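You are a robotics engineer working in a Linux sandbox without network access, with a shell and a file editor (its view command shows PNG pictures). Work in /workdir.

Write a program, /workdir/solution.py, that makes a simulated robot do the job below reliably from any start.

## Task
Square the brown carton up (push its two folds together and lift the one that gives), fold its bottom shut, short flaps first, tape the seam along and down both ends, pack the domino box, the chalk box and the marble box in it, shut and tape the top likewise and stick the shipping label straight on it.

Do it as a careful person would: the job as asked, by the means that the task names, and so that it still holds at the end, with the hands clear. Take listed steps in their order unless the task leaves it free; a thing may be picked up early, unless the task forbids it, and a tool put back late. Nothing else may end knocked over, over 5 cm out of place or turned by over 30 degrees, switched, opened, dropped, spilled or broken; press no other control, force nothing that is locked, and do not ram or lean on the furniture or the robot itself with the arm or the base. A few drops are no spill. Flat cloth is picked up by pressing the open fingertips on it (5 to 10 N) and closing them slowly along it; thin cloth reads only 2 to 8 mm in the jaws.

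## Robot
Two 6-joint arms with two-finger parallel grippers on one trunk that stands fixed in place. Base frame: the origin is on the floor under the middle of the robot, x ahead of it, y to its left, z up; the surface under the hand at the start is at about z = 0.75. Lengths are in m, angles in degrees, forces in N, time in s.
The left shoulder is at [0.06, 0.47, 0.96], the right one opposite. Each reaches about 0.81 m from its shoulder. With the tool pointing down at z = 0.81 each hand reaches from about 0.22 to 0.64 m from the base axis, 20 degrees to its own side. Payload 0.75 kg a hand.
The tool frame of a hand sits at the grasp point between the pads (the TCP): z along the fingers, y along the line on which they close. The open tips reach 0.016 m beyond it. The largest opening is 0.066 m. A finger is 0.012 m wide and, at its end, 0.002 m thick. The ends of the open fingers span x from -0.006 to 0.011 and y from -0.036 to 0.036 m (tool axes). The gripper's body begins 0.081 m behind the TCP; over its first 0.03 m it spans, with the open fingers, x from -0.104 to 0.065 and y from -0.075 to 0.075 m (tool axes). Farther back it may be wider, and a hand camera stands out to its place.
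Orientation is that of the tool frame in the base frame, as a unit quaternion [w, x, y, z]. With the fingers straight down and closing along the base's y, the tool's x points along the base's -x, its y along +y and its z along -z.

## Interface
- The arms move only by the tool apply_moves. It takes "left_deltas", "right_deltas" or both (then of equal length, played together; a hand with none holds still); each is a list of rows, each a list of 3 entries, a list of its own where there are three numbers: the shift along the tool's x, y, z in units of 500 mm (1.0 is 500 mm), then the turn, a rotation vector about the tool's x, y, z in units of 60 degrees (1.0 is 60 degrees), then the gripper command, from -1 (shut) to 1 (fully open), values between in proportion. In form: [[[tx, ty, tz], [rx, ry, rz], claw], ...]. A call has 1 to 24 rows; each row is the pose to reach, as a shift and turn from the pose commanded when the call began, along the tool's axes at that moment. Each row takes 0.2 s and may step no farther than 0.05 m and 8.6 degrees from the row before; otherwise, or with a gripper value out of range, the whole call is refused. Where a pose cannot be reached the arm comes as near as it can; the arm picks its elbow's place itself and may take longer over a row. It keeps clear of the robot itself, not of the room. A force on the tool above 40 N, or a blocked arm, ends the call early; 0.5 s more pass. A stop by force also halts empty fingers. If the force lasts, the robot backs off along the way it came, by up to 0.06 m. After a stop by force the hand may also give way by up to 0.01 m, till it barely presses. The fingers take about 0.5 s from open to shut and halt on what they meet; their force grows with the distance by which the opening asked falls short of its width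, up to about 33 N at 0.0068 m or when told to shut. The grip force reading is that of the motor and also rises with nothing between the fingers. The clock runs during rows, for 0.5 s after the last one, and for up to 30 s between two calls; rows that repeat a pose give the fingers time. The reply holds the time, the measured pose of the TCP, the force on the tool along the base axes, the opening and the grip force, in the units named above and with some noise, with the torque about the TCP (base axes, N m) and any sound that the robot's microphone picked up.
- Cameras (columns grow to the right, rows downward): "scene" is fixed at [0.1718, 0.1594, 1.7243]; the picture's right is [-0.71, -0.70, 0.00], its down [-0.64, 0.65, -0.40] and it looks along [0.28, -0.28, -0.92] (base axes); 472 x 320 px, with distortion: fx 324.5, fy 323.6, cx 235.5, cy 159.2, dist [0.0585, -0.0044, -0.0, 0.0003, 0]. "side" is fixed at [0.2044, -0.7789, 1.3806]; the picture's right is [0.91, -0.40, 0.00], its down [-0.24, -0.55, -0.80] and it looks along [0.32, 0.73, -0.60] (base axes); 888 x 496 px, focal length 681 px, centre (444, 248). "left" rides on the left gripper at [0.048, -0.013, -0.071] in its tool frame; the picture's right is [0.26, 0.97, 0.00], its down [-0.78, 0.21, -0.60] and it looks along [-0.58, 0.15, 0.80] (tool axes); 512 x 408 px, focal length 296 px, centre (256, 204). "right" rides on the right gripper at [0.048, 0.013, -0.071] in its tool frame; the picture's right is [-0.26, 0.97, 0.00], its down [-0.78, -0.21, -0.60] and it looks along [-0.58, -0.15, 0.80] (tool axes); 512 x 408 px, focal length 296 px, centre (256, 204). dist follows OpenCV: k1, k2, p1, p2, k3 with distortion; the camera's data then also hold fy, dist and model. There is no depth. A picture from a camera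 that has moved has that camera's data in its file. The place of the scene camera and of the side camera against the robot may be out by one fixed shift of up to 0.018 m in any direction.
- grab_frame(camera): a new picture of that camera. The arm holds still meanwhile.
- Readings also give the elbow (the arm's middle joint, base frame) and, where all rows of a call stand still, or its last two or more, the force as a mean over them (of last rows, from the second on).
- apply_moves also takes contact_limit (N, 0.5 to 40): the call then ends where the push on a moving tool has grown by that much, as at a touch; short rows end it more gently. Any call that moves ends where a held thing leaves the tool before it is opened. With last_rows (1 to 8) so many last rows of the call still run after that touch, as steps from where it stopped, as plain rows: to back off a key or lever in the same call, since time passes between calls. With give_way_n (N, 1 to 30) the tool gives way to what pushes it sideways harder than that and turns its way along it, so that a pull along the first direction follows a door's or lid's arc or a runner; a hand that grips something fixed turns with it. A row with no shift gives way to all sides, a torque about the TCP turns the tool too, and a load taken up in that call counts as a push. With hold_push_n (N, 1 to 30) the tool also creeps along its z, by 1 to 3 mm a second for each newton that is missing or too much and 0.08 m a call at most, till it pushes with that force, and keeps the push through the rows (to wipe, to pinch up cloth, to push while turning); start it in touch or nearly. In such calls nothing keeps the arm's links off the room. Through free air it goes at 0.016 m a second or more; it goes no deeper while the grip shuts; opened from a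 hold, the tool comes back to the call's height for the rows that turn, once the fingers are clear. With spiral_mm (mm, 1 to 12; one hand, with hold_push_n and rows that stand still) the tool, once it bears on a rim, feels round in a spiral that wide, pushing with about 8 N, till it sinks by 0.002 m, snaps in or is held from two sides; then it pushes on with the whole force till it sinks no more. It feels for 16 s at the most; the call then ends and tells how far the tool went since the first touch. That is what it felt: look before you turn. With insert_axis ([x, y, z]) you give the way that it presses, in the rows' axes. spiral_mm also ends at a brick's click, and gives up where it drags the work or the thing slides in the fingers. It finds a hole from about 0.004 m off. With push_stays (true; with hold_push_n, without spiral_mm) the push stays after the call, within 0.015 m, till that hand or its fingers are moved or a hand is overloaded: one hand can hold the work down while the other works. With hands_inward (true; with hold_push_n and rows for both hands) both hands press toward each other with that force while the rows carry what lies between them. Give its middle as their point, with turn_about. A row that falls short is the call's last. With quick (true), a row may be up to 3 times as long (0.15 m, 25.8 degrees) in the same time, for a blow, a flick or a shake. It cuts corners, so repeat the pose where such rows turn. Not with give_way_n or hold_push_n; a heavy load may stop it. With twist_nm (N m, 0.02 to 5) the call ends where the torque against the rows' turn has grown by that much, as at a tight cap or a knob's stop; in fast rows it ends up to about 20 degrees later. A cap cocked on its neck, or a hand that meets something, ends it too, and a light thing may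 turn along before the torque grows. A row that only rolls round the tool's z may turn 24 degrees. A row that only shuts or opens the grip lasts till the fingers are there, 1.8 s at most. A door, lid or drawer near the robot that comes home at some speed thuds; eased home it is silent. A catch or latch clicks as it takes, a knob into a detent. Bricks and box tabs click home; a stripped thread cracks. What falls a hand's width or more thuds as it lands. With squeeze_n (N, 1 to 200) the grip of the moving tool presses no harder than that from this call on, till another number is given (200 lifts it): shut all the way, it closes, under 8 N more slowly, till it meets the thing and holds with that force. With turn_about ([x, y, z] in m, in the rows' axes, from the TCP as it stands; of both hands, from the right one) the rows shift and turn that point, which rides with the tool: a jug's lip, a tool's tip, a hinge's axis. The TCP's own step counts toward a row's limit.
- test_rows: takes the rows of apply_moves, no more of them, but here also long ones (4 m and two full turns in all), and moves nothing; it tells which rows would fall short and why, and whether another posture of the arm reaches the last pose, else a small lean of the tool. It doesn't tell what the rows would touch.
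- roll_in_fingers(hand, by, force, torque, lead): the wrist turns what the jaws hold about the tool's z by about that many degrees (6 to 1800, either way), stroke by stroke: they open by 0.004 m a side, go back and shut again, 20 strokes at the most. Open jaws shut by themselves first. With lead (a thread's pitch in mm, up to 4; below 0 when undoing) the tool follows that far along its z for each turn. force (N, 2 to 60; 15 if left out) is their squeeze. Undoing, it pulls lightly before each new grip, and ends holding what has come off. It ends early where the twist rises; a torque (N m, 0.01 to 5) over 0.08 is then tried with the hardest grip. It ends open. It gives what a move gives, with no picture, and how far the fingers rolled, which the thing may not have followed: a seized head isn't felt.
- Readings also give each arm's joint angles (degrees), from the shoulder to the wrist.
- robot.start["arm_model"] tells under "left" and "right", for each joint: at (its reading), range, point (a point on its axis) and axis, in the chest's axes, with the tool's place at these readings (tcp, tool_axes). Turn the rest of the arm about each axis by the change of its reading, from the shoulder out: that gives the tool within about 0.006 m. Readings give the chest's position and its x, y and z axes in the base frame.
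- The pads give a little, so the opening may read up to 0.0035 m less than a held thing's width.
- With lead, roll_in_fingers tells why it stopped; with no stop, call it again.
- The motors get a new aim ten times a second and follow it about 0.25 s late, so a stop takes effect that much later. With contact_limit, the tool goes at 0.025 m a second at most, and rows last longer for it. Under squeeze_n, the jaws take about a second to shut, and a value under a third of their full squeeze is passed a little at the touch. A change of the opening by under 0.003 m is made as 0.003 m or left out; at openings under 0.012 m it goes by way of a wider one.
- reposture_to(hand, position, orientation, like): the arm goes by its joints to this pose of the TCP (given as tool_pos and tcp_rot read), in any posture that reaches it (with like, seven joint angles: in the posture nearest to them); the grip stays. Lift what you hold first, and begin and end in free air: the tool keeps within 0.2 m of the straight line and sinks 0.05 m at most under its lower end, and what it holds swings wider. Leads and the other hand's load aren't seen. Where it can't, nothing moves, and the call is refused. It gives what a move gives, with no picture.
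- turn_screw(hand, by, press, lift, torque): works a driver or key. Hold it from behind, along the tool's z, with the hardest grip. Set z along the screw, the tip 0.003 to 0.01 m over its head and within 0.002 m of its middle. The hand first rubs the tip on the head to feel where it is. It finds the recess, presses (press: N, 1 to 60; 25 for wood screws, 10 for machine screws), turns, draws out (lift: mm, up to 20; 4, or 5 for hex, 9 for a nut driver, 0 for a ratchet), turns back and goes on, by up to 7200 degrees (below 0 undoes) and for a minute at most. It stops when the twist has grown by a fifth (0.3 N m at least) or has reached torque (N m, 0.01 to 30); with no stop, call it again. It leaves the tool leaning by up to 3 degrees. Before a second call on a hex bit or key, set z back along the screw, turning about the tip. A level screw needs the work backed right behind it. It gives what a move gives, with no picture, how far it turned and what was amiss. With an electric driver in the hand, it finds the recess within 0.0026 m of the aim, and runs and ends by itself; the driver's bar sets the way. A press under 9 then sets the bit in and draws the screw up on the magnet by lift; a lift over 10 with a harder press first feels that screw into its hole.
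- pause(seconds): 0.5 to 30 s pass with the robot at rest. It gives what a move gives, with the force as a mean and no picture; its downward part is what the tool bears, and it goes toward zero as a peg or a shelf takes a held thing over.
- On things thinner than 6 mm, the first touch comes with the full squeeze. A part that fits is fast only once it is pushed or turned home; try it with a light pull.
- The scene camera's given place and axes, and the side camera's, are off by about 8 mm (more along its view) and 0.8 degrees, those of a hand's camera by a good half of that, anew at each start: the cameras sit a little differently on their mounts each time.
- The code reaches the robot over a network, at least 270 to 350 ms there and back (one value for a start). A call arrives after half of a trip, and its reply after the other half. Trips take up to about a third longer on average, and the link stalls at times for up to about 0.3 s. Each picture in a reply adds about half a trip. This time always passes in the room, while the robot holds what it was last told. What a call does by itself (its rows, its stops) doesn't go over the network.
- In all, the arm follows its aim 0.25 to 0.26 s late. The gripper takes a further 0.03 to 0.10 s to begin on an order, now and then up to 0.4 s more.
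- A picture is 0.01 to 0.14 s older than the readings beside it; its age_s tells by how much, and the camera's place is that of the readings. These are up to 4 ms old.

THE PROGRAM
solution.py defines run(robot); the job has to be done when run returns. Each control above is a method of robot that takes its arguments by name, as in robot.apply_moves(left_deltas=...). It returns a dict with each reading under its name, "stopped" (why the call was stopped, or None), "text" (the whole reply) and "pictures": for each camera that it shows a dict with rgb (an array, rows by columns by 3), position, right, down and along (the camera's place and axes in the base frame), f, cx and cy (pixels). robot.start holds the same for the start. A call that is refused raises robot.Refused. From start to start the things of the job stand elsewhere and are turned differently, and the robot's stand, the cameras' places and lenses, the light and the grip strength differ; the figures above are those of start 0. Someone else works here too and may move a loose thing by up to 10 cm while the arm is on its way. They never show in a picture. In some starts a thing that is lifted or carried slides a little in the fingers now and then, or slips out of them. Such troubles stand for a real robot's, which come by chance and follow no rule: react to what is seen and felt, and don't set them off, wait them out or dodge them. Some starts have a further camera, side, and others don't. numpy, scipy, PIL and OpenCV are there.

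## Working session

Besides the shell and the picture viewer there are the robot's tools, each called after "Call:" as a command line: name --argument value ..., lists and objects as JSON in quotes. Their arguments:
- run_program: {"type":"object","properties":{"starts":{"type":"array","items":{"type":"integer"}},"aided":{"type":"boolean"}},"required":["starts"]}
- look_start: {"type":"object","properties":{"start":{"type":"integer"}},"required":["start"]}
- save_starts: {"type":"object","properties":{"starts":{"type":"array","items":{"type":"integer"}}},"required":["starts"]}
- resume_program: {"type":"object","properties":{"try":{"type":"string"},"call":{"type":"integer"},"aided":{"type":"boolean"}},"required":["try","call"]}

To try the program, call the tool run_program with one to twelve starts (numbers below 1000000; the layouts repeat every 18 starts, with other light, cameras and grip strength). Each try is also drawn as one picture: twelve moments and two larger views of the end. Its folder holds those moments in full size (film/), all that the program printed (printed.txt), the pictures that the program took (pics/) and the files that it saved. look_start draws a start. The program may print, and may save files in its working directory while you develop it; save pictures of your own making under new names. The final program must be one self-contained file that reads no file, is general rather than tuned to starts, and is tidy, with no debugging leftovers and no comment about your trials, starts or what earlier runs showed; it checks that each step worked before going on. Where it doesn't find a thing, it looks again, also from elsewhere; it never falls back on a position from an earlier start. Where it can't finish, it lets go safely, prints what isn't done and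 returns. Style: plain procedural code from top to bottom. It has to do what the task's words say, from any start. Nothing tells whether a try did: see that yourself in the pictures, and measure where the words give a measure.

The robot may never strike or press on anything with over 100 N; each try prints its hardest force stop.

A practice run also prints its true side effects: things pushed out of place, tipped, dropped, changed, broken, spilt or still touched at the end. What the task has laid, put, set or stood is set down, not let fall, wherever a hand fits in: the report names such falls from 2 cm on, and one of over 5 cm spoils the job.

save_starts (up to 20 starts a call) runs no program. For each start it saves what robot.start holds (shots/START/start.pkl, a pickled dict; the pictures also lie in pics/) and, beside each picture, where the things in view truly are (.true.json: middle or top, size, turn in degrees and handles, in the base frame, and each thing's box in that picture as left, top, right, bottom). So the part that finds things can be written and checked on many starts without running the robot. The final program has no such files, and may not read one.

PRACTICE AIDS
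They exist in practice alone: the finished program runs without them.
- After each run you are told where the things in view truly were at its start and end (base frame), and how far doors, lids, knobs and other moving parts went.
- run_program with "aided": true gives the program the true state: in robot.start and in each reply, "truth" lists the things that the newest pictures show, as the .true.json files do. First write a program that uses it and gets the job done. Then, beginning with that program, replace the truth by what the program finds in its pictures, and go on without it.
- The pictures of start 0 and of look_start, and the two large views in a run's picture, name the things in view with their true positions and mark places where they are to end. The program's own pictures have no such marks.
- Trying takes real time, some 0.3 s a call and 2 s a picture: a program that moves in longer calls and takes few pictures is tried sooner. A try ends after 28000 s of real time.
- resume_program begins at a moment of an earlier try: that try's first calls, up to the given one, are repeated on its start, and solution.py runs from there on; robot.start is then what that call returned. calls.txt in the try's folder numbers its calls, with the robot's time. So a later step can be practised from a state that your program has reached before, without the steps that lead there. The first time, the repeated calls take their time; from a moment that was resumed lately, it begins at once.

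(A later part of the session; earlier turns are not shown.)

```bash
cd /workdir && wc -l src/*.py && cat src/g_square.py
```

```text
   377 src/a_base.py
   166 src/b_calib.py
   180 src/c_room.py
   202 src/d_vision.py
    97 src/e_things.py
   147 src/f_look.py
   209 src/g_square.py
   139 src/h_turn.py
   162 src/i_fold.py
   208 src/j_tape.py
   152 src/k_pack.py
   114 src/l_label.py
    21 src/y_job.py
    29 src/z_run.py
  2203 total


# ---------------------------------------------------------------- squaring the carton up

CORNER = {'left': np.array([-0.003, 0, TIP]), 'right': np.array([0.008, 0, TIP])}      # the tips' edges that face each other
# Lean and slant at which the left tip stands on the table with its foremost corner between the carton's layers.
STANCES = ((16, 0), (17, 12), (18, 24), (20, 36))
GRASPS = [(16 * abs(aside) + 0.02 * slant, (aside, lean, slant)) for lean, slant in STANCES for aside in (0, 0.02, -0.02, 0.035)]


def work_spot():
    """Where the carton is worked on: clear of the robot's base, and on the table in front of the stand."""
    return np.array([max(0.395, S['things']['stand'][0] - 0.335), -0.16, S['table']])


def lying(foot, yaw, angle):
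    """The place of the carton that lies on the long wall whose middle is at `foot`."""
    middle = foot - heading(yaw) * WIDE * cosd(angle) + Z * (CARD + WIDE * sind(angle))
    return np.r_[middle, yaw, 0, 90, angle, np.zeros(8)]


def foot_of(x):
    return np.r_[(x[:3] + heading(x[YAW]) * WIDE * cosd(x[SHEAR]))[:2], S['table']]


def on_fold(hand, foot, yaw, angle, grasp, out=0.0, up=0.0, force=0.0, rock=0.0):
    """A hand's pose on its fold of the lying carton. The left one presses along the table, the right one toward it.

    At first the left tip stands on the table and meets the fold between its layers, while the right one leans over it."""
    u, (aside, lean, slant) = heading(yaw), grasp
    foot = foot - np.cross(u, Z) * aside
    if hand == 'left':
        lean += rock + (47 - lean) * ramp(angle, 45, 84)
        R = turn(u * -slant * ramp(angle, 84, 45)) @ axes_zx(-Z * cosd(lean) - u * sind(lean), u)
        point = foot + u * (LONG + out + 0.002 * ramp(angle, 40, 70)) + Z * (0.0026 + 0.003 * ramp(angle, 24, 34) + 0.005 * ramp(angle, 45, 84) + up)
        return (*placed(point, R, CORNER[hand]), -1.0, -u * force - Z * 4 * ramp(angle, 30, 20) * (up == 0))
    part, wall = ramp(angle, 30, 70), Z * sind(angle) - u * cosd(angle)
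    lean = 8 + 20 * part
    point = foot - u * (LONG + out + 0.009 * part) + wall * 2 * WIDE + Z * (0.001 * part - 0.001 + up)
    push = force * unit(u * LONG - wall * WIDE) - wall * force * ramp(angle, 60, 82) * ramp(angle, 160, 100)
    return (*placed(point, axes_zx(-u * sind(lean) - Z * cosd(lean), u), CORNER[hand]), claw(0.03), push)


def opening(x, angle, plan, **how):
    """Both hands' poses while the carton opens and is steered to the plan's goal, where it lies across the table."""
    goal, grasp = plan
    part = ramp(angle, max(x[SHEAR], 30), 80)
    yaw = x[YAW] + part * (90 - x[YAW])
    fold = (1 - part) * (foot_of(x) + heading(x[YAW]) * (LONG + 0.005)) + part * (goal + Y * LONG)
    return {hand: on_fold(hand, fold - heading(yaw) * LONG, yaw, angle, grasp, **how) for hand in HANDS}


def ready(x, plan, up):
    """Both hands' poses beside the folds."""
    return dict(left=opening(x, x[SHEAR], plan, up=up)['left'], right=opening(x, x[SHEAR], plan, up=up - 0.002, out=0.019)['right'])


def come_to_folds(plans, poses_of):
    """Set both hands beside the folds. Gives that one of some (cost, plan) pairs whose further poses suit the arms best."""
    for tries in range(4):
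        x, boxes, best = S['things']['carton'], room('carton', 'table'), (np.inf, None, None)
        for price, plan in sorted(plans(x), key=lambda pair: pair[0]):
            if price < best[0]:
                poses = [ready(x, plan, 0.07), ready(x, plan, 0), *poses_of(x, plan)]
                rated = {hand: rate(hand, [both[hand] for both in poses if hand in both], boxes, 0.012) for hand in HANDS}
                best = min(best, (price + rated['left'][0] + rated['right'][0], plan, rated), key=lambda entry: entry[0])
        _, plan, rated = best
        check(plan, 'the hands cannot get at the folds of the carton')
        for hand in HANDS:
            travel(hand, rated[hand][1][0], ready(x, plan, 0)[hand][2])
        if tries == 3 or still_there('carton', HANDS):
            break
    move(**ready(S['things']['carton'], plan, 0.012), step=0.02)
    move(**ready(S['things']['carton'], plan, 0), step=0.003, hold=1)
    return plan


def leave_folds(x, plan):
    move(**opening(x, x[SHEAR], plan, force=3), step=0.008)
    move(**opening(x, x[SHEAR], plan, out=0.008, up=0.005), step=0.006)
    move(**ready(x, plan, 0.07))


def flat_spot():
    """The place for the flat carton, between the boards, at which the left hand gets best at its fold."""
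    def cost(place):
        ends = place[:3] + np.array(list(product((-0.185, 0.185), (0, 0.12), [0]))) @ about_z(place[YAW]).T
        stance = min(price + rate('left', [on_fold('left', foot_of(place), place[YAW], 2, grasp, rock=rock) for rock in (-3, 6)], boxes)[0]
                     for price, grasp in GRASPS)
        return stance + 5 * ramp(bare_round(ends).min(), 0.025, 0) ** 2 + (place is not x) * (0.8 + 6 * norm(place[:2] - x[:2]))

    x, boxes = S['things']['carton'], room('carton', 'table')
    return min([x] + [np.r_[work_spot()[0] + far, x[1] + aside, x[2], 90, x[PITCH:]]
                      for far in (-0.025, 0, 0.025) for aside in np.arange(-0.05, 0.031, 0.01)], key=cost)


def slide_flat(goal):
    """Hold the flat carton lightly by its folds and slide it to the goal."""
    plans = [(price + lean / 30, (goal[:3], (aside, lean, slant))) for price, (aside, _, slant) in GRASPS for lean in (0, 6, 12, 20)]
    plan = come_to_folds(lambda x: plans, lambda x, plan: [ready(goal, plan, 0)])
    x = S['things']['carton']
    move(**opening(x, 2.6, plan, force=1), step=0.003, hold=1)
    move(**opening(x, 4, plan, force=7), step=0.003, hold=1)
    sweep(lambda part: opening(x + (goal - x) * part, 4, plan, force=7), 0, 1, 0.06, hold=1)
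    S['things']['carton'] = np.r_[goal[:3] + Y * 0.006, goal[YAW:]]
    leave_folds(goal, plan)


def fold_distance(angle):
    return 2 * norm(X * LONG + heading(angle) * WIDE)


def tip_distance():
    left, right = (pose(hand)[0] + pose(hand)[1] @ CORNER[hand] for hand in HANDS)
    return norm(left - right)


def folds_give(x, plan):
    """Push the folds together and lift the right one a little. Whether they then come closer, as the walls part."""
    first = x[SHEAR]
    for angle, force in ((2.6, 1), (4, 6), (6, 10), (7, 14), (8, 18)):
        move(**opening(x, max(angle, first), plan, force=force), step=0.003, hold=1)
        if not -0.005 < tip_distance() - fold_distance(max(angle, first)) < 0.016:
            return False
    for rock in (-3, 7, 0):
        move(**opening(x, max(8, first), plan, force=20, rock=rock), step=0.008)
    spare = tip_distance() - fold_distance(max(8, first))
    for angle, force in ((15, 18), (22, 15), (28, 14)):
        move(**opening(x, max(angle, first), plan, force=force), step=0.003, hold=1)
        if not -0.009 < tip_distance() - fold_distance(max(angle, first)) - spare < 0.0035:
            return False
    return True


def open_carton():
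    """Push the folds together, lift the right one and take it on past square."""
    def plans(x):
        for far, aside in product((0, -0.03), (0, 0.025, -0.025, 0.05, -0.05)):
            goal = np.array([work_spot()[0] + 0.025 + far, (x[1] + work_spot()[1]) / 2 + aside, S['table']])
            bent = model_of('carton')(lying(goal, 90, 135))[0].mean(1)
            crowded = 6 * ramp(clearance((bent, 0), room('carton', 'table')), 0.03, -0.01) ** 2 + 8 * np.hypot(far, aside)
            yield from ((crowded + price, (goal, grasp)) for price, grasp in GRASPS)

    def poses_of(x, plan):
        return [opening(x, x[SHEAR], plan, rock=6), *(opening(x, angle, plan) for angle in (30, 45, 60, 72, 84)),
                dict(right=opening(x, 120, plan)['right'])]

    spot = flat_spot()
    if spot is not S['things']['carton'] and spot[SHEAR] < 10:
        slide_flat(spot)
    plan = come_to_folds(plans, poses_of)
    x = S['things']['carton']
    if not folds_give(x, plan):
        return leave_folds(x, plan)
    sweep(lambda angle: opening(x, angle, plan, force=14 - 8 * ramp(angle, 35, 80)), max(28, x[SHEAR]), 84, 3, hold=1)
    S['things']['carton'] = lying(plan[0], 90, 76)
    shift('left', Y * 0.012 + Z * 0.02, step=0.008)
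    shift('left', Y * 0.07 + Z * 0.17)

    def bent(angle, force=7.5, **how):
        return dict(right=on_fold('right', plan[0], 90, angle, plan[1], force=force, **how))

    sweep(bent, 84, 120, 4, hold=1)
    call('pause', seconds=4)
    sweep(lambda a: bent(a, 6 * ramp(a, 75, 120), up=0.012 * ramp(a, 110, 80), out=0.012 * ramp(a, 95, 65)), 120, 60, 5)
    shift('right', Z * 0.07)


def on_top_fold(x, angle, sense, force=0.0, out=0.0, up=0.0):
    """The right hand astride the upper fold of the lying carton: one tip on its top, the other on its right wall."""
    u, high = heading(x[YAW]), 2 * WIDE * sind(angle) + CARD - 0.0125
    point = foot_of(x) - u * (LONG + CARD / sind(angle) + high * cosd(angle) / sind(angle) + out) + Z * (CARD + high + up)
    push = force * (u * 0.3 * ramp(angle, x[SHEAR], 100) * ramp(angle, 135, 105) - Z * np.interp(angle, (70, 92), (0.4, 1)))
    return (*placed(point, axes_zy(u * sind(18) - Z * cosd(18), u * sense), (0.0025, -0.02 * sense, TIP)), claw(0.04), push)


def overbend(goal):
    """Bend the walls on past square and hold them there, so that they spring back to square."""
    def poses_of(sense):
        x = S['things']['carton']
        return [on_top_fold(x, x[SHEAR], sense, 0, 0.012, 0.06)] + [on_top_fold(x, angle, sense) for angle in (x[SHEAR], 110, goal)]

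    sense = reach_for('carton', 'right', lambda: [(0, 1), (0, -1)], poses_of)
    x = S['things']['carton']
    move(right=on_top_fold(x, x[SHEAR], sense, 0, 0.012, 0.008), step=0.02)
    move(right=on_top_fold(x, x[SHEAR], sense, 0, 0.006), step=0.004)
    sweep(lambda angle: dict(right=on_top_fold(x, angle, sense, 8 * ramp(angle, x[SHEAR] - 6, x[SHEAR] + 10))), x[SHEAR], goal, 3.5, hold=1)
    call('pause', seconds=8)
    sweep(lambda angle: dict(right=on_top_fold(x, angle, sense, 6 * ramp(angle, goal - 35, goal), 0.008 * ramp(angle, 105, 90),
                                               0.006 * ramp(angle, 115, 95))), goal, 88, 4)
    shift('right', Z * 0.06)
    S['things']['carton'] = lying(foot_of(x), x[YAW], 90)


def square_up():
    goal = 138
    for _ in range(9):
        if S['things']['carton'][SHEAR] < 62:
            open_carton()
        else:
            overbend(goal)
            goal += 3
        x = S['things']['carton']
        see_carton(shear=True, guesses=[lying(foot_of(x), x[YAW], angle) for angle in (2, 20, 40, 60, 76, 90, 104)])
        x = S['things']['carton']
        if x[SHEAR] > 84:
            return
        S['things']['carton'] = lying(foot_of(x), x[YAW], x[SHEAR] if x[SHEAR] > 8 else 2)
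    raise Failed('the carton does not come square')
```

```bash
cd /workdir && cat runs/084_start5/log.txt | tail -40; cat runs/084_start5/marks.txt; cat dev/tr.sh
```

```text
41 survey [ 527 -236  758] [121   0  90   2   0   0   0   0] C[ 532 -236  756] y-60.0 up[ 0  0 90] th2 
56 slide_flat [ 0.391 -0.256  0.758 90.   ] [ 391 -250  758] [90  0 90  2  0  0  0  0] C[ 400 -250  756] y89.8 up[ 0  0 90] th2 
75 folds_give (True, (0.035, 16, 0))
82 open_carton [ 411 -273  828] [90  0 90 76  0  0  0  0] C[ 419 -213  795] y85.8 up[ 0  0 90] th34 
survey1 41 t 82 cpu 27
failed 97 t 194 cpu 38
#!/bin/bash
# tr.sh run from [to] : trace lines
awk -v a=$2 -v b=${3:-9999} '/^ +>>/{m=$0;next} $1>=a&&$1<=b&&$0!~/still_picture/{if(m)print m; print} {m=""}' /workdir/runs/$1/trace.txt | sed 's/\[ */[/g; s/  */ /g; s/[a-z_]*>\([a-z_]*>[a-z_]*\)/\1/g' | cut -c1-${4:-210}
```

```bash
cd /workdir && cat src/a_base.py
```

```text
from itertools import groupby, product

import cv2
import numpy as np
from scipy.sparse.csgraph import dijkstra
from scipy.spatial.distance import cdist
from scipy.spatial.transform import Rotation

HANDS = ('left', 'right')
X, Y, Z = np.eye(3)
S = {}          # what is known: the robot, its last readings, its calibration, the things


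class Failed(Exception):
    """A step of the job that could not be done."""


def check(condition, complaint):
    if not condition:
        raise Failed(complaint)


# ---------------------------------------------------------------- geometry

def sind(a):
    return np.sin(np.radians(a))


def cosd(a):
    return np.cos(np.radians(a))


def norm(v):
    return float(np.linalg.norm(v))


def unit(v):
    return np.asarray(v, float) / norm(v)


def ramp(x, a, b):
    """Goes from 0 at a to 1 at b."""
    return np.clip((x - a) / (b - a), 0, 1)


def wrap(a, period=360):
    return (a + period / 2) % period - period / 2


def heading(a):
    return np.array([cosd(a), sind(a), 0.0])


def yaw_of(v):
    return float(np.degrees(np.arctan2(v[1], v[0])))


def turn(degrees):
    """Rotation matrix of a rotation vector in degrees."""
    return cv2.Rodrigues(np.radians(np.array(degrees, float)))[0]


def turn_of(R):
    return np.degrees(Rotation.from_matrix(R).as_rotvec())


def axes_zy(z, y):
    """Tool axes with the fingers along z, closing as near along y as can be."""
    z = unit(z)
    y = unit(y - z * np.dot(y, z))
    return np.column_stack([np.cross(y, z), y, z])


def axes_zx(z, x):
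    z = unit(z)
    x = unit(x - z * np.dot(x, z))
    return np.column_stack([x, np.cross(z, x), z])


def placed(point, R, offset):
    """The tool pose that brings the tool's point `offset` to `point`."""
    return point - R @ np.asarray(offset, float), R


def shifted(target, by):
    """A pose with its grip, shifted and without any push."""
    return (target[0] + by, *target[1:3])


def backed(target, far, width=0.04):
    """A pose drawn back along the fingers, with these open."""
    return target[0] - target[1][:, 2] * far, target[1], claw(width)


# ---------------------------------------------------------------- the arms

LIMITS = np.array([[-175, 175], [-104, 70], [2, 178], [-175, 175], [-105, 126], [-175, 175]], float)
STIFFNESS = np.array([3.7, 3.7, 3.7, 0.9, 1.7, 0.18])      # N m for a degree
UPPER, FORE, HAND, BEND = 0.30594, 0.3, 0.1997, 11.31
SIDE = {'left': -1, 'right': 1}
OTHER = {'left': 'right', 'right': 'left'}
TIP = 0.016


def about_z(a):
    c, s = cosd(a), sind(a)
    return np.array([[c, -s, 0], [s, c, 0], [0, 0, 1.0]])


def about_y(a):
    c, s = cosd(a), sind(a)
    return np.array([[c, 0, s], [0, 1.0, 0], [-s, 0, c]])


def shoulder(hand):
    return np.array([0.06, -SIDE[hand] * 0.47, 0.96])


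def links(hand, q):
    """Elbow, wrist, TCP and tool axes at the joint angles q."""
    s = SIDE[hand]
    A = about_z(s * q[0])
    B = A @ about_y(q[1] + q[2])
    R = B @ about_z(s * q[3]) @ about_y(q[4]) @ about_z(s * q[5])
    elbow = shoulder(hand) + A @ about_y(q[1] + BEND)[:, 2] * UPPER
    wrist = elbow + B[:, 2] * FORE
    return elbow, wrist, wrist + R[:, 2] * HAND, R


def forward(hand, q):
    return links(hand, q)[2:]


def inverse(hand, p, R, near=None, margin=0.0):
    """Joint angles for a tool pose, in the posture nearest to `near`; None if there are none."""
    s = SIDE[hand]
    d = p - R[:, 2] * HAND - shoulder(hand)
    reach = norm(d)
    if not 0.1 < reach < UPPER + FORE - 0.002 - margin * 0.002:
        return None
    azimuth = yaw_of(d)
    down = np.degrees(np.arccos(d[2] / reach))
    q2 = down - BEND - np.degrees(np.arccos((UPPER ** 2 + reach ** 2 - FORE ** 2) / (2 * UPPER * reach)))
    pitch = down + np.degrees(np.arccos((FORE ** 2 + reach ** 2 - UPPER ** 2) / (2 * FORE * reach)))
    W = (about_z(azimuth) @ about_y(pitch)).T @ R
    found = []
    for f in (1, -1):
        q = np.array([s * azimuth, q2, pitch - q2, s * yaw_of(f * W[:, 2]),
                      f * np.degrees(np.arccos(np.clip(W[2, 2], -1, 1))), s * yaw_of([-f * W[2, 0], f * W[2, 1]])])
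        if (q >= LIMITS[:, 0] + margin).all() and (q <= LIMITS[:, 1] - margin).all():
            found.append(q)
    near = np.array([30, 0, 90, 0, 90, 0]) if near is None else near
    return min(found, key=lambda q: np.abs(q - near).sum()) if found else None


def read_pose(hand):
    w, x, y, z = S['read'][hand + '_tcp_rot']
    return np.array(S['read'][hand + '_tool_pos']), Rotation.from_quat([x, y, z, w]).as_matrix()


def read_joints(hand):
    coarse = np.delete(S['read'][hand + '_joint angles'], 2)
    fine = inverse(hand, *read_pose(hand), near=coarse)
    return coarse if fine is None or np.abs(fine - coarse).max() > 0.5 else fine


def joints(hand):
    """The true joint angles: the readings plus their calibrated offsets."""
    return read_joints(hand) + S[hand]['offset']


def pose(hand):
    return forward(hand, joints(hand))


def aim(hand):
    """What the hand was last told: position, axes, grip and push."""
    return (*forward(hand, S[hand]['aim']), S[hand]['grip'], S[hand]['push'])


def gap(hand):
    return S['read'][hand + '_finger_gap']


def claw(width):
    return float(np.clip(2 * width / 0.066 - 1, -1, 1))


def call(name, **arguments):
    reply = getattr(S['robot'], name)(**arguments)
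    if 'time' in reply:
        S['read'] = reply
        S['heard'] += ''.join(line for line in reply['text'].split('\n') if line.startswith('heard'))
    return reply


def trailing(hand, q, way):
    """How far the soft joints stay behind their command when they move in the senses `way`."""
    elbow, wrist, tcp, _ = links(hand, q)
    out = heading(SIDE[hand] * q[0])
    load = 9.81 * np.dot(0.85 * elbow + 0.99 * wrist + 0.36 * tcp - 2.2 * shoulder(hand), out)
    friction = np.array([0.17, 0.1 + 0.16 * load, 0.32, 0.23, 0.29, 0.23]) * S[hand]['friction']
    return friction * way + np.array([0, -0.06 - 0.17 * load, -0.5, 0.05, 0.12, 0])


def yielding(hand, q, forces):
    """How far the soft joints give way where the hand exerts forces: a list of (force, its point in tool axes)."""
    elbow, wrist, tcp, R = links(hand, q)
    s = SIDE[hand]
    across, fore = about_z(s * q[0])[:, 1], unit(wrist - elbow)
    axes = np.array([s * Z, across, across, s * fore, turn(fore * s * q[3]) @ across, s * R[:, 2]])
    origins = np.array([shoulder(hand), shoulder(hand), elbow, wrist, wrist, wrist])
    return sum((axes * np.cross(tcp + R @ point - origins, force)).sum(1) for force, point in forces) / STIFFNESS


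def reposture(hand, q, command):
    """Have the robot take an arm to the joint angles q, at which its tool reads as `command`."""
    call('reposture_to', hand=hand, position=command[0].tolist(), like=np.insert(q - S[hand]['offset'], 2, 0).tolist(),
         orientation=np.roll(Rotation.from_matrix(command[1]).as_quat(), 1).tolist())
    S[hand].update(command=command, aim=q, way=np.zeros(6), push=np.zeros(3))


def sync(hand):
    """Command the pose where the arm stands, so that the commanded pose is known exactly."""
    try:
        reposture(hand, joints(hand), read_pose(hand))
    except S['robot'].Refused:
        S[hand].update(command=read_pose(hand), aim=joints(hand), way=np.zeros(6), push=np.zeros(3))


def rows_of(hand, commands):
    p0, R0 = S[hand]['command']
    return [[(R0.T @ (p - p0) / 0.5).tolist(), (turn_of(R0.T @ R) / 60).tolist(), float(g)] for p, R, g in commands]


def empty(hand):
    """Note that a hand holds nothing and pushes with its fingertips."""
    S[hand].update(point=np.array([0, 0, TIP]), weight=(np.zeros(3), np.zeros(3)), load=None)


def idle(hand):
    return S[hand]['load'] is None and not S[hand]['push'].any()


def play(tracks, **options):
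    """Run lists of (true joint angles, grip, push) for one or both arms. False if the robot stopped early."""
    commands = {hand: [] for hand in tracks}
    last = {hand: S[hand]['command'] for hand in tracks}
    for hand in tracks:
        S[hand]['aim'] = joints(hand)
    for k in range(max(len(track) for track in tracks.values())):
        goal, parts = {}, 1
        for hand, track in tracks.items():
            q, grip, push = track[min(k, len(track) - 1)]
            arm = S[hand]
            arm['way'] = np.clip(arm['way'] + (q - arm['aim']) / 0.25, -1, 1)
            arm.update(aim=q, grip=grip, push=push)
            given = yielding(hand, q, [(push, arm['point']), arm['weight']])
            p, R = forward(hand, q - arm['offset'] + trailing(hand, q, arm['way']) + given)
            goal[hand] = p, turn_of(last[hand][1].T @ R)
            parts = max(parts, int(norm(p - last[hand][0]) / 0.049) + 1, int(norm(goal[hand][1]) / 8.4) + 1)
        for hand, (p, spin) in goal.items():
            p0, R0 = last[hand]
            commands[hand] += [(p0 + (p - p0) * i / parts, R0 @ turn(spin * i / parts), S[hand]['grip'])
                               for i in range(1, parts + 1)]
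            last[hand] = commands[hand][-1][:2]
    for k in range(0, len(commands[hand]), 24):
        reply = call('apply_moves', **{h + '_deltas': rows_of(h, c[k:k + 24]) for h, c in commands.items()}, **options)
        for hand in tracks:
            S[hand]['command'] = commands[hand][k:k + 24][-1][:2]
        if reply['stopped'] or 'out of reach' in reply['text']:
            pressing = {h: [(S[h]['aim'], S[h]['grip'], S[h]['push'])] for h in HANDS if h not in tracks and S[h]['push'].any()}
            for hand in HANDS:
                sync(hand)
            if pressing:
                play(pressing)
            return False
    return True


def track_of(hand, poses):
    """Joint angles, grip and push along a list of (position, axes[, grip[, push]])."""
    q, grip, track = S[hand]['aim'], S[hand]['grip'], []
    for target in poses:
        q, before = inverse(hand, target[0], target[1], near=q), q
        if q is None or (track and np.abs(q - before).max() > 60):
            raise Failed(f'the {hand} hand cannot reach {np.round(target[0], 3)}')
        grip = target[2] if len(target) > 2 else grip
        track.append((q, grip, target[3] if len(target) > 3 else np.zeros(3)))
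    return track


def follow(hold=0, left=None, right=None, **options):
    """Move along lists of poses, one for each row."""
    lists = {hand: poses for hand, poses in zip(HANDS, (left, right)) if poses}
    return play({hand: track_of(hand, poses + poses[-1:] * hold) for hand, poses in lists.items()}, **options)


def between(a, b, count):
    """Poses from a to b. The grip is b's from the first; a push grows or fades on the way."""
    spin = turn_of(a[1].T @ b[1])
    pushes = [end[3] if len(end) > 3 else np.zeros(3) for end in (a, b)]
    return [(a[0] + (b[0] - a[0]) * f, a[1] @ turn(spin * f), *b[2:3],
             *([pushes[0] + (pushes[1] - pushes[0]) * f] if len(b) > 2 else [])) for f in np.arange(1, count + 1) / count]


def rows_needed(a, b, step):
    return int(max(norm(b[0] - a[0]) / step, norm(turn_of(a[1].T @ b[1])) / min(7, step * 250))) + 1


def move(left=None, right=None, step=0.035, **options):
    """Move one or both tools in a straight line to (position, axes[, grip])."""
    goals = {hand: goal for hand, goal in zip(HANDS, (left, right)) if goal is not None}
    count = max(rows_needed(aim(hand), goal, step) for hand, goal in goals.items())
    return follow(**{hand: between(aim(hand), goal, count) for hand, goal in goals.items()}, **options)


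def shift(hand, by, push=None, **options):
    p, R, grip, _ = aim(hand)
    return move(**{hand: (p + by, R, grip, np.zeros(3) if push is None else push)}, **options)


def sweep(poses_at, a, b, step, **options):
    """Move along the poses that a function gives by hand, for values from a to b."""
    poses = [poses_at(value) for value in np.linspace(a, b, int(abs(b - a) / step + 0.99) + 1)[1:]]
    return follow(**{hand: [both[hand] for both in poses] for hand in poses[0]}, **options)


def move_exactly(step=0.004, **goals):
    """Move to poses in free air and make up for what the arms fall short. Gives that extra way by hand."""
    extra = {hand: np.zeros(3) for hand in goals}
    for _ in range(3):
        move(**{hand: shifted(goal, extra[hand]) for hand, goal in goals.items()}, step=step, hold=1)
        misses = {hand: goal[0] - pose(hand)[0] for hand, goal in goals.items()}
        if max(map(norm, misses.values())) < 0.0012:
            break
        extra = {hand: np.clip(extra[hand] + 0.7 * misses[hand], -0.006, 0.006) for hand in goals}
    return extra


def set_grip(hand, grip, hold=2, **options):
    return play({hand: [(S[hand]['aim'], grip, S[hand]['push'])] * (1 + hold)}, **options)


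def joint_track(hand, way, grip, step):
    """Rows that lead by the joints through a list of joint angles."""
    track, grip = [], S[hand]['grip'] if grip is None else grip
    for a, b in zip([S[hand]['aim'], *way], way):
        poses = [forward(hand, q) for q in np.linspace(a, b, 11)]
        count = 10 * max(max(norm(m[0] - n[0]) / step, norm(turn_of(m[1].T @ n[1])) / (190 * step))
                         for m, n in zip(poses, poses[1:]))
        count = int(max(count, np.abs(b - a).max() / 12)) + 1
        track += [(q, grip, np.zeros(3)) for q in np.linspace(a, b, count + 1)[1:]]
    return track


def swing_joints(hand, way, grip=None, step=0.04):
    """Move by the joints through a list of joint angles. Rows cannot turn the wrist over, so the robot does that."""
    for flipped, part in groupby(way, lambda q: q[4] < 0):
        part = list(part)
        if flipped != (S[hand]['aim'][4] < 0):
            try:
                reposture(hand, part[0], forward(hand, part[0] - S[hand]['offset']))
            except S['robot'].Refused:
                return False
        if not play({hand: joint_track(hand, part, grip, step)}):
            return False
    return True


def carry(hand, poses):
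    """Move along poses with something in the hand, going on after a stop. False if it has been lost."""
    for _ in range(3):
        if follow(**{hand: poses}, hold=1) or gap(hand) < 0.001:
            break
        poses = poses[int(np.argmin([rows_needed(aim(hand), target, 0.004) for target in poses])):]
    return gap(hand) >= 0.001
```

```bash
cd /workdir && bash dev/tr.sh 084_start5 60 99 240
```

```text
63 t=125 g>square_upg>open_carton>come_to_folds L [356 -54 783] e[-1 -2 2] F[0 0 2] g0.0 R [361 -453 785] e[2 1 2] F[2 0 3] g30.0 | C[400 -250 756] y89.8 up[0 0 90] th2 
64 t=127 g>square_upg>open_carton>come_to_folds L [355 -51 770] e[-2 1 0] F[-2 3 12] g0.0 R [361 -453 771] e[1 1 0] F[-2 0 3] g30.0 | C[400 -250 756] y89.8 up[0 0 90] th2 
65 t=130 g>square_upg>open_cartong>folds_give L [361 -52 770] e[4 0 1] F[0 2 10] g0.0 R [360 -437 774] e[1 -2 -1] F[-1 -4 -6] g30.0 | C[400 -245 756] y90.0 up[0 0 90] th2 
66 t=131 g>square_upg>open_cartong>folds_give L [361 -52 770] e[4 0 1] F[0 7 4] g0.0 R [361 -436 778] e[1 -2 -1] F[1 -8 -5] g30.0 | C[400 -244 758] y90.0 up[-1 0 89] th2 
67 t=132 g>square_upg>open_cartong>folds_give L [361 -52 770] e[4 0 1] F[7 1 6] g0.0 R [362 -436 783] e[2 -1 -1] F[6 -13 -5] g30.0 | C[401 -244 761] y-89.9 up[-2 0 88] th2 
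68 t=134 g>square_upg>open_cartong>folds_give L [361 -52 770] e[4 0 1] F[2 15 2] g0.0 R [361 -435 785] e[2 -2 -1] F[5 -17 -5] g30.3 | C[401 -244 762] y-89.8 up[-2 0 88] th2 
69 t=135 g>square_upg>open_cartong>folds_give L [361 -52 770] e[4 0 1] F[5 10 0] g0.0 R [360 -435 787] e[0 -2 -2] F[3 -20 -4] g30.3 | C[400 -244 763] y90.0 up[-2 0 88] th2 
70 t=136 g>square_upg>open_cartong>folds_give L [363 -52 770] e[5 1 1] F[-10 33 4] g0.0 R [360 -435 788] e[0 -1 -1] F[4 -19 -4] g30.3 | C[401 -243 763] y89.9 up[-2 0 88] th2 
71 t=138 g>square_upg>open_cartong>folds_give L [363 -51 770] e[6 0 2] F[6 12 1] g0.0 R [360 -435 788] e[0 -1 -1] F[5 -22 -3] g30.3 | C[401 -244 765] y89.5 up[0 0 90] th8 
72 t=140 g>square_upg>open_cartong>folds_give L [362 -52 770] e[5 0 1] F[-7 30 3] g0.0 R [360 -434 789] e[1 -1 0] F[6 -19 -3] g30.3 | C[401 -244 764] y89.9 up[0 0 90] th8 
73 t=142 g>square_upg>open_cartong>folds_give L [362 -53 770] e[5 -1 1] F[-2 21 5] g0.0 R [364 -431 808] e[4 -1 2] F[1 -19 -3] g30.3 | C[403 -242 774] y-89.5 up[0 0 90] th16 
74 t=145 g>square_upg>open_cartong>folds_give L [362 -52 770] e[5 0 1] F[3 11 0] g0.0 R [363 -425 826] e[4 -1 2] F[0 -17 -1] g30.0 | C[403 -239 783] y-89.5 up[0 0 90] th23 
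75 t=147 g>square_upg>open_cartong>folds_give L [360 -52 770] e[3 0 0] F[0 12 -5] g0.0 R [364 -417 841] e[4 0 2] F[-1 -16 2] g30.0 | C[402 -234 790] y-89.0 up[0 0 90] th29 
76 t=152 g>square_upg>open_carton>sweep L [377 -129 770] e[1 1 -1] F[7 -4 -4] g0.0 R [376 -384 918] e[-1 5 -1] F[-3 -6 8] g30.0 | C[416 -261 832] y-89.9 up[2 0 88] th86 
77 t=153 g>square_upg>open_carton>shift L [376 -119 792] e[0 -2 1] F[5 -8 -5] g0.0 | C[416 -259 828] y-89.4 up[0 0 90] th84 
78 t=155 g>square_upg>open_carton>shift L [377 -49 961] e[1 -2 0] F[5 -8 -2] g0.0 | C[416 -259 828] y-89.5 up[0 0 90] th84 
79 t=158 g>square_upg>open_carton>sweep R [373 -293 892] e[-4 5 -7] F[-4 -5 0] g30.0 | C[419 -213 795] y85.8 up[0 0 90] th34 
80 t=163 g>square_upg>open_carton | C[419 -213 795] y85.8 up[0 0 90] th34 
81 t=166 g>square_upg>open_carton>sweep R [377 -459 912] e[0 1 0] F[7 3 -1] g30.0 | C[419 -213 795] y85.8 up[0 0 90] th34 
82 t=168 g>square_upg>open_carton>shift R [377 -462 980] e[1 -3 -1] F[0 0 -5] g30.0 | C[419 -213 795] y85.8 up[0 0 90] th34 
83 t=169 g>square_upsee_carton>look>travel L [412 3 973] e[1 0 0] F[-1 0 -4] g66.0 | C[419 -213 795] y85.8 up[0 0 90] th34 
86 t=174 g>square_upsee_carton>look>travel R [407 -367 1130] e[0 3 -2] F[1 1 -3] g66.0 | C[419 -213 795] y85.8 up[0 0 90] th34 
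89 t=181 g>square_upsee_carton>look>travel L [270 -15 979] e[0 -1 0] F[4 -7 0] g66.0 | C[419 -213 795] y85.8 up[0 0 90] th34 
92 t=186 g>square_upsee_carton>look>travel R [406 -372 1153] e[-2 3 2] F[-5 1 -4] g66.0 | C[419 -213 795] y85.9 up[0 0 90] th34 
95 t=192 g>square_upsee_carton>look>travel L [269 -14 980] e[-1 1 0] F[2 -3 -2] g66.0 | C[419 -213 795] y85.9 up[0 0 90] th34 
98 t=196 let_go>lift_off L [268 -14 1037] e[-2 0 -3] F[0 0 -4] g66.0 | C[419 -213 795] y85.8 up[0 0 90] th34 
99 t=200 park>travel L [281 367 1004] e[3 -1 -2] F[5 -3 2] g66.0 | C[419 -214 795] y85.9 up[0 0 90] th34 
```

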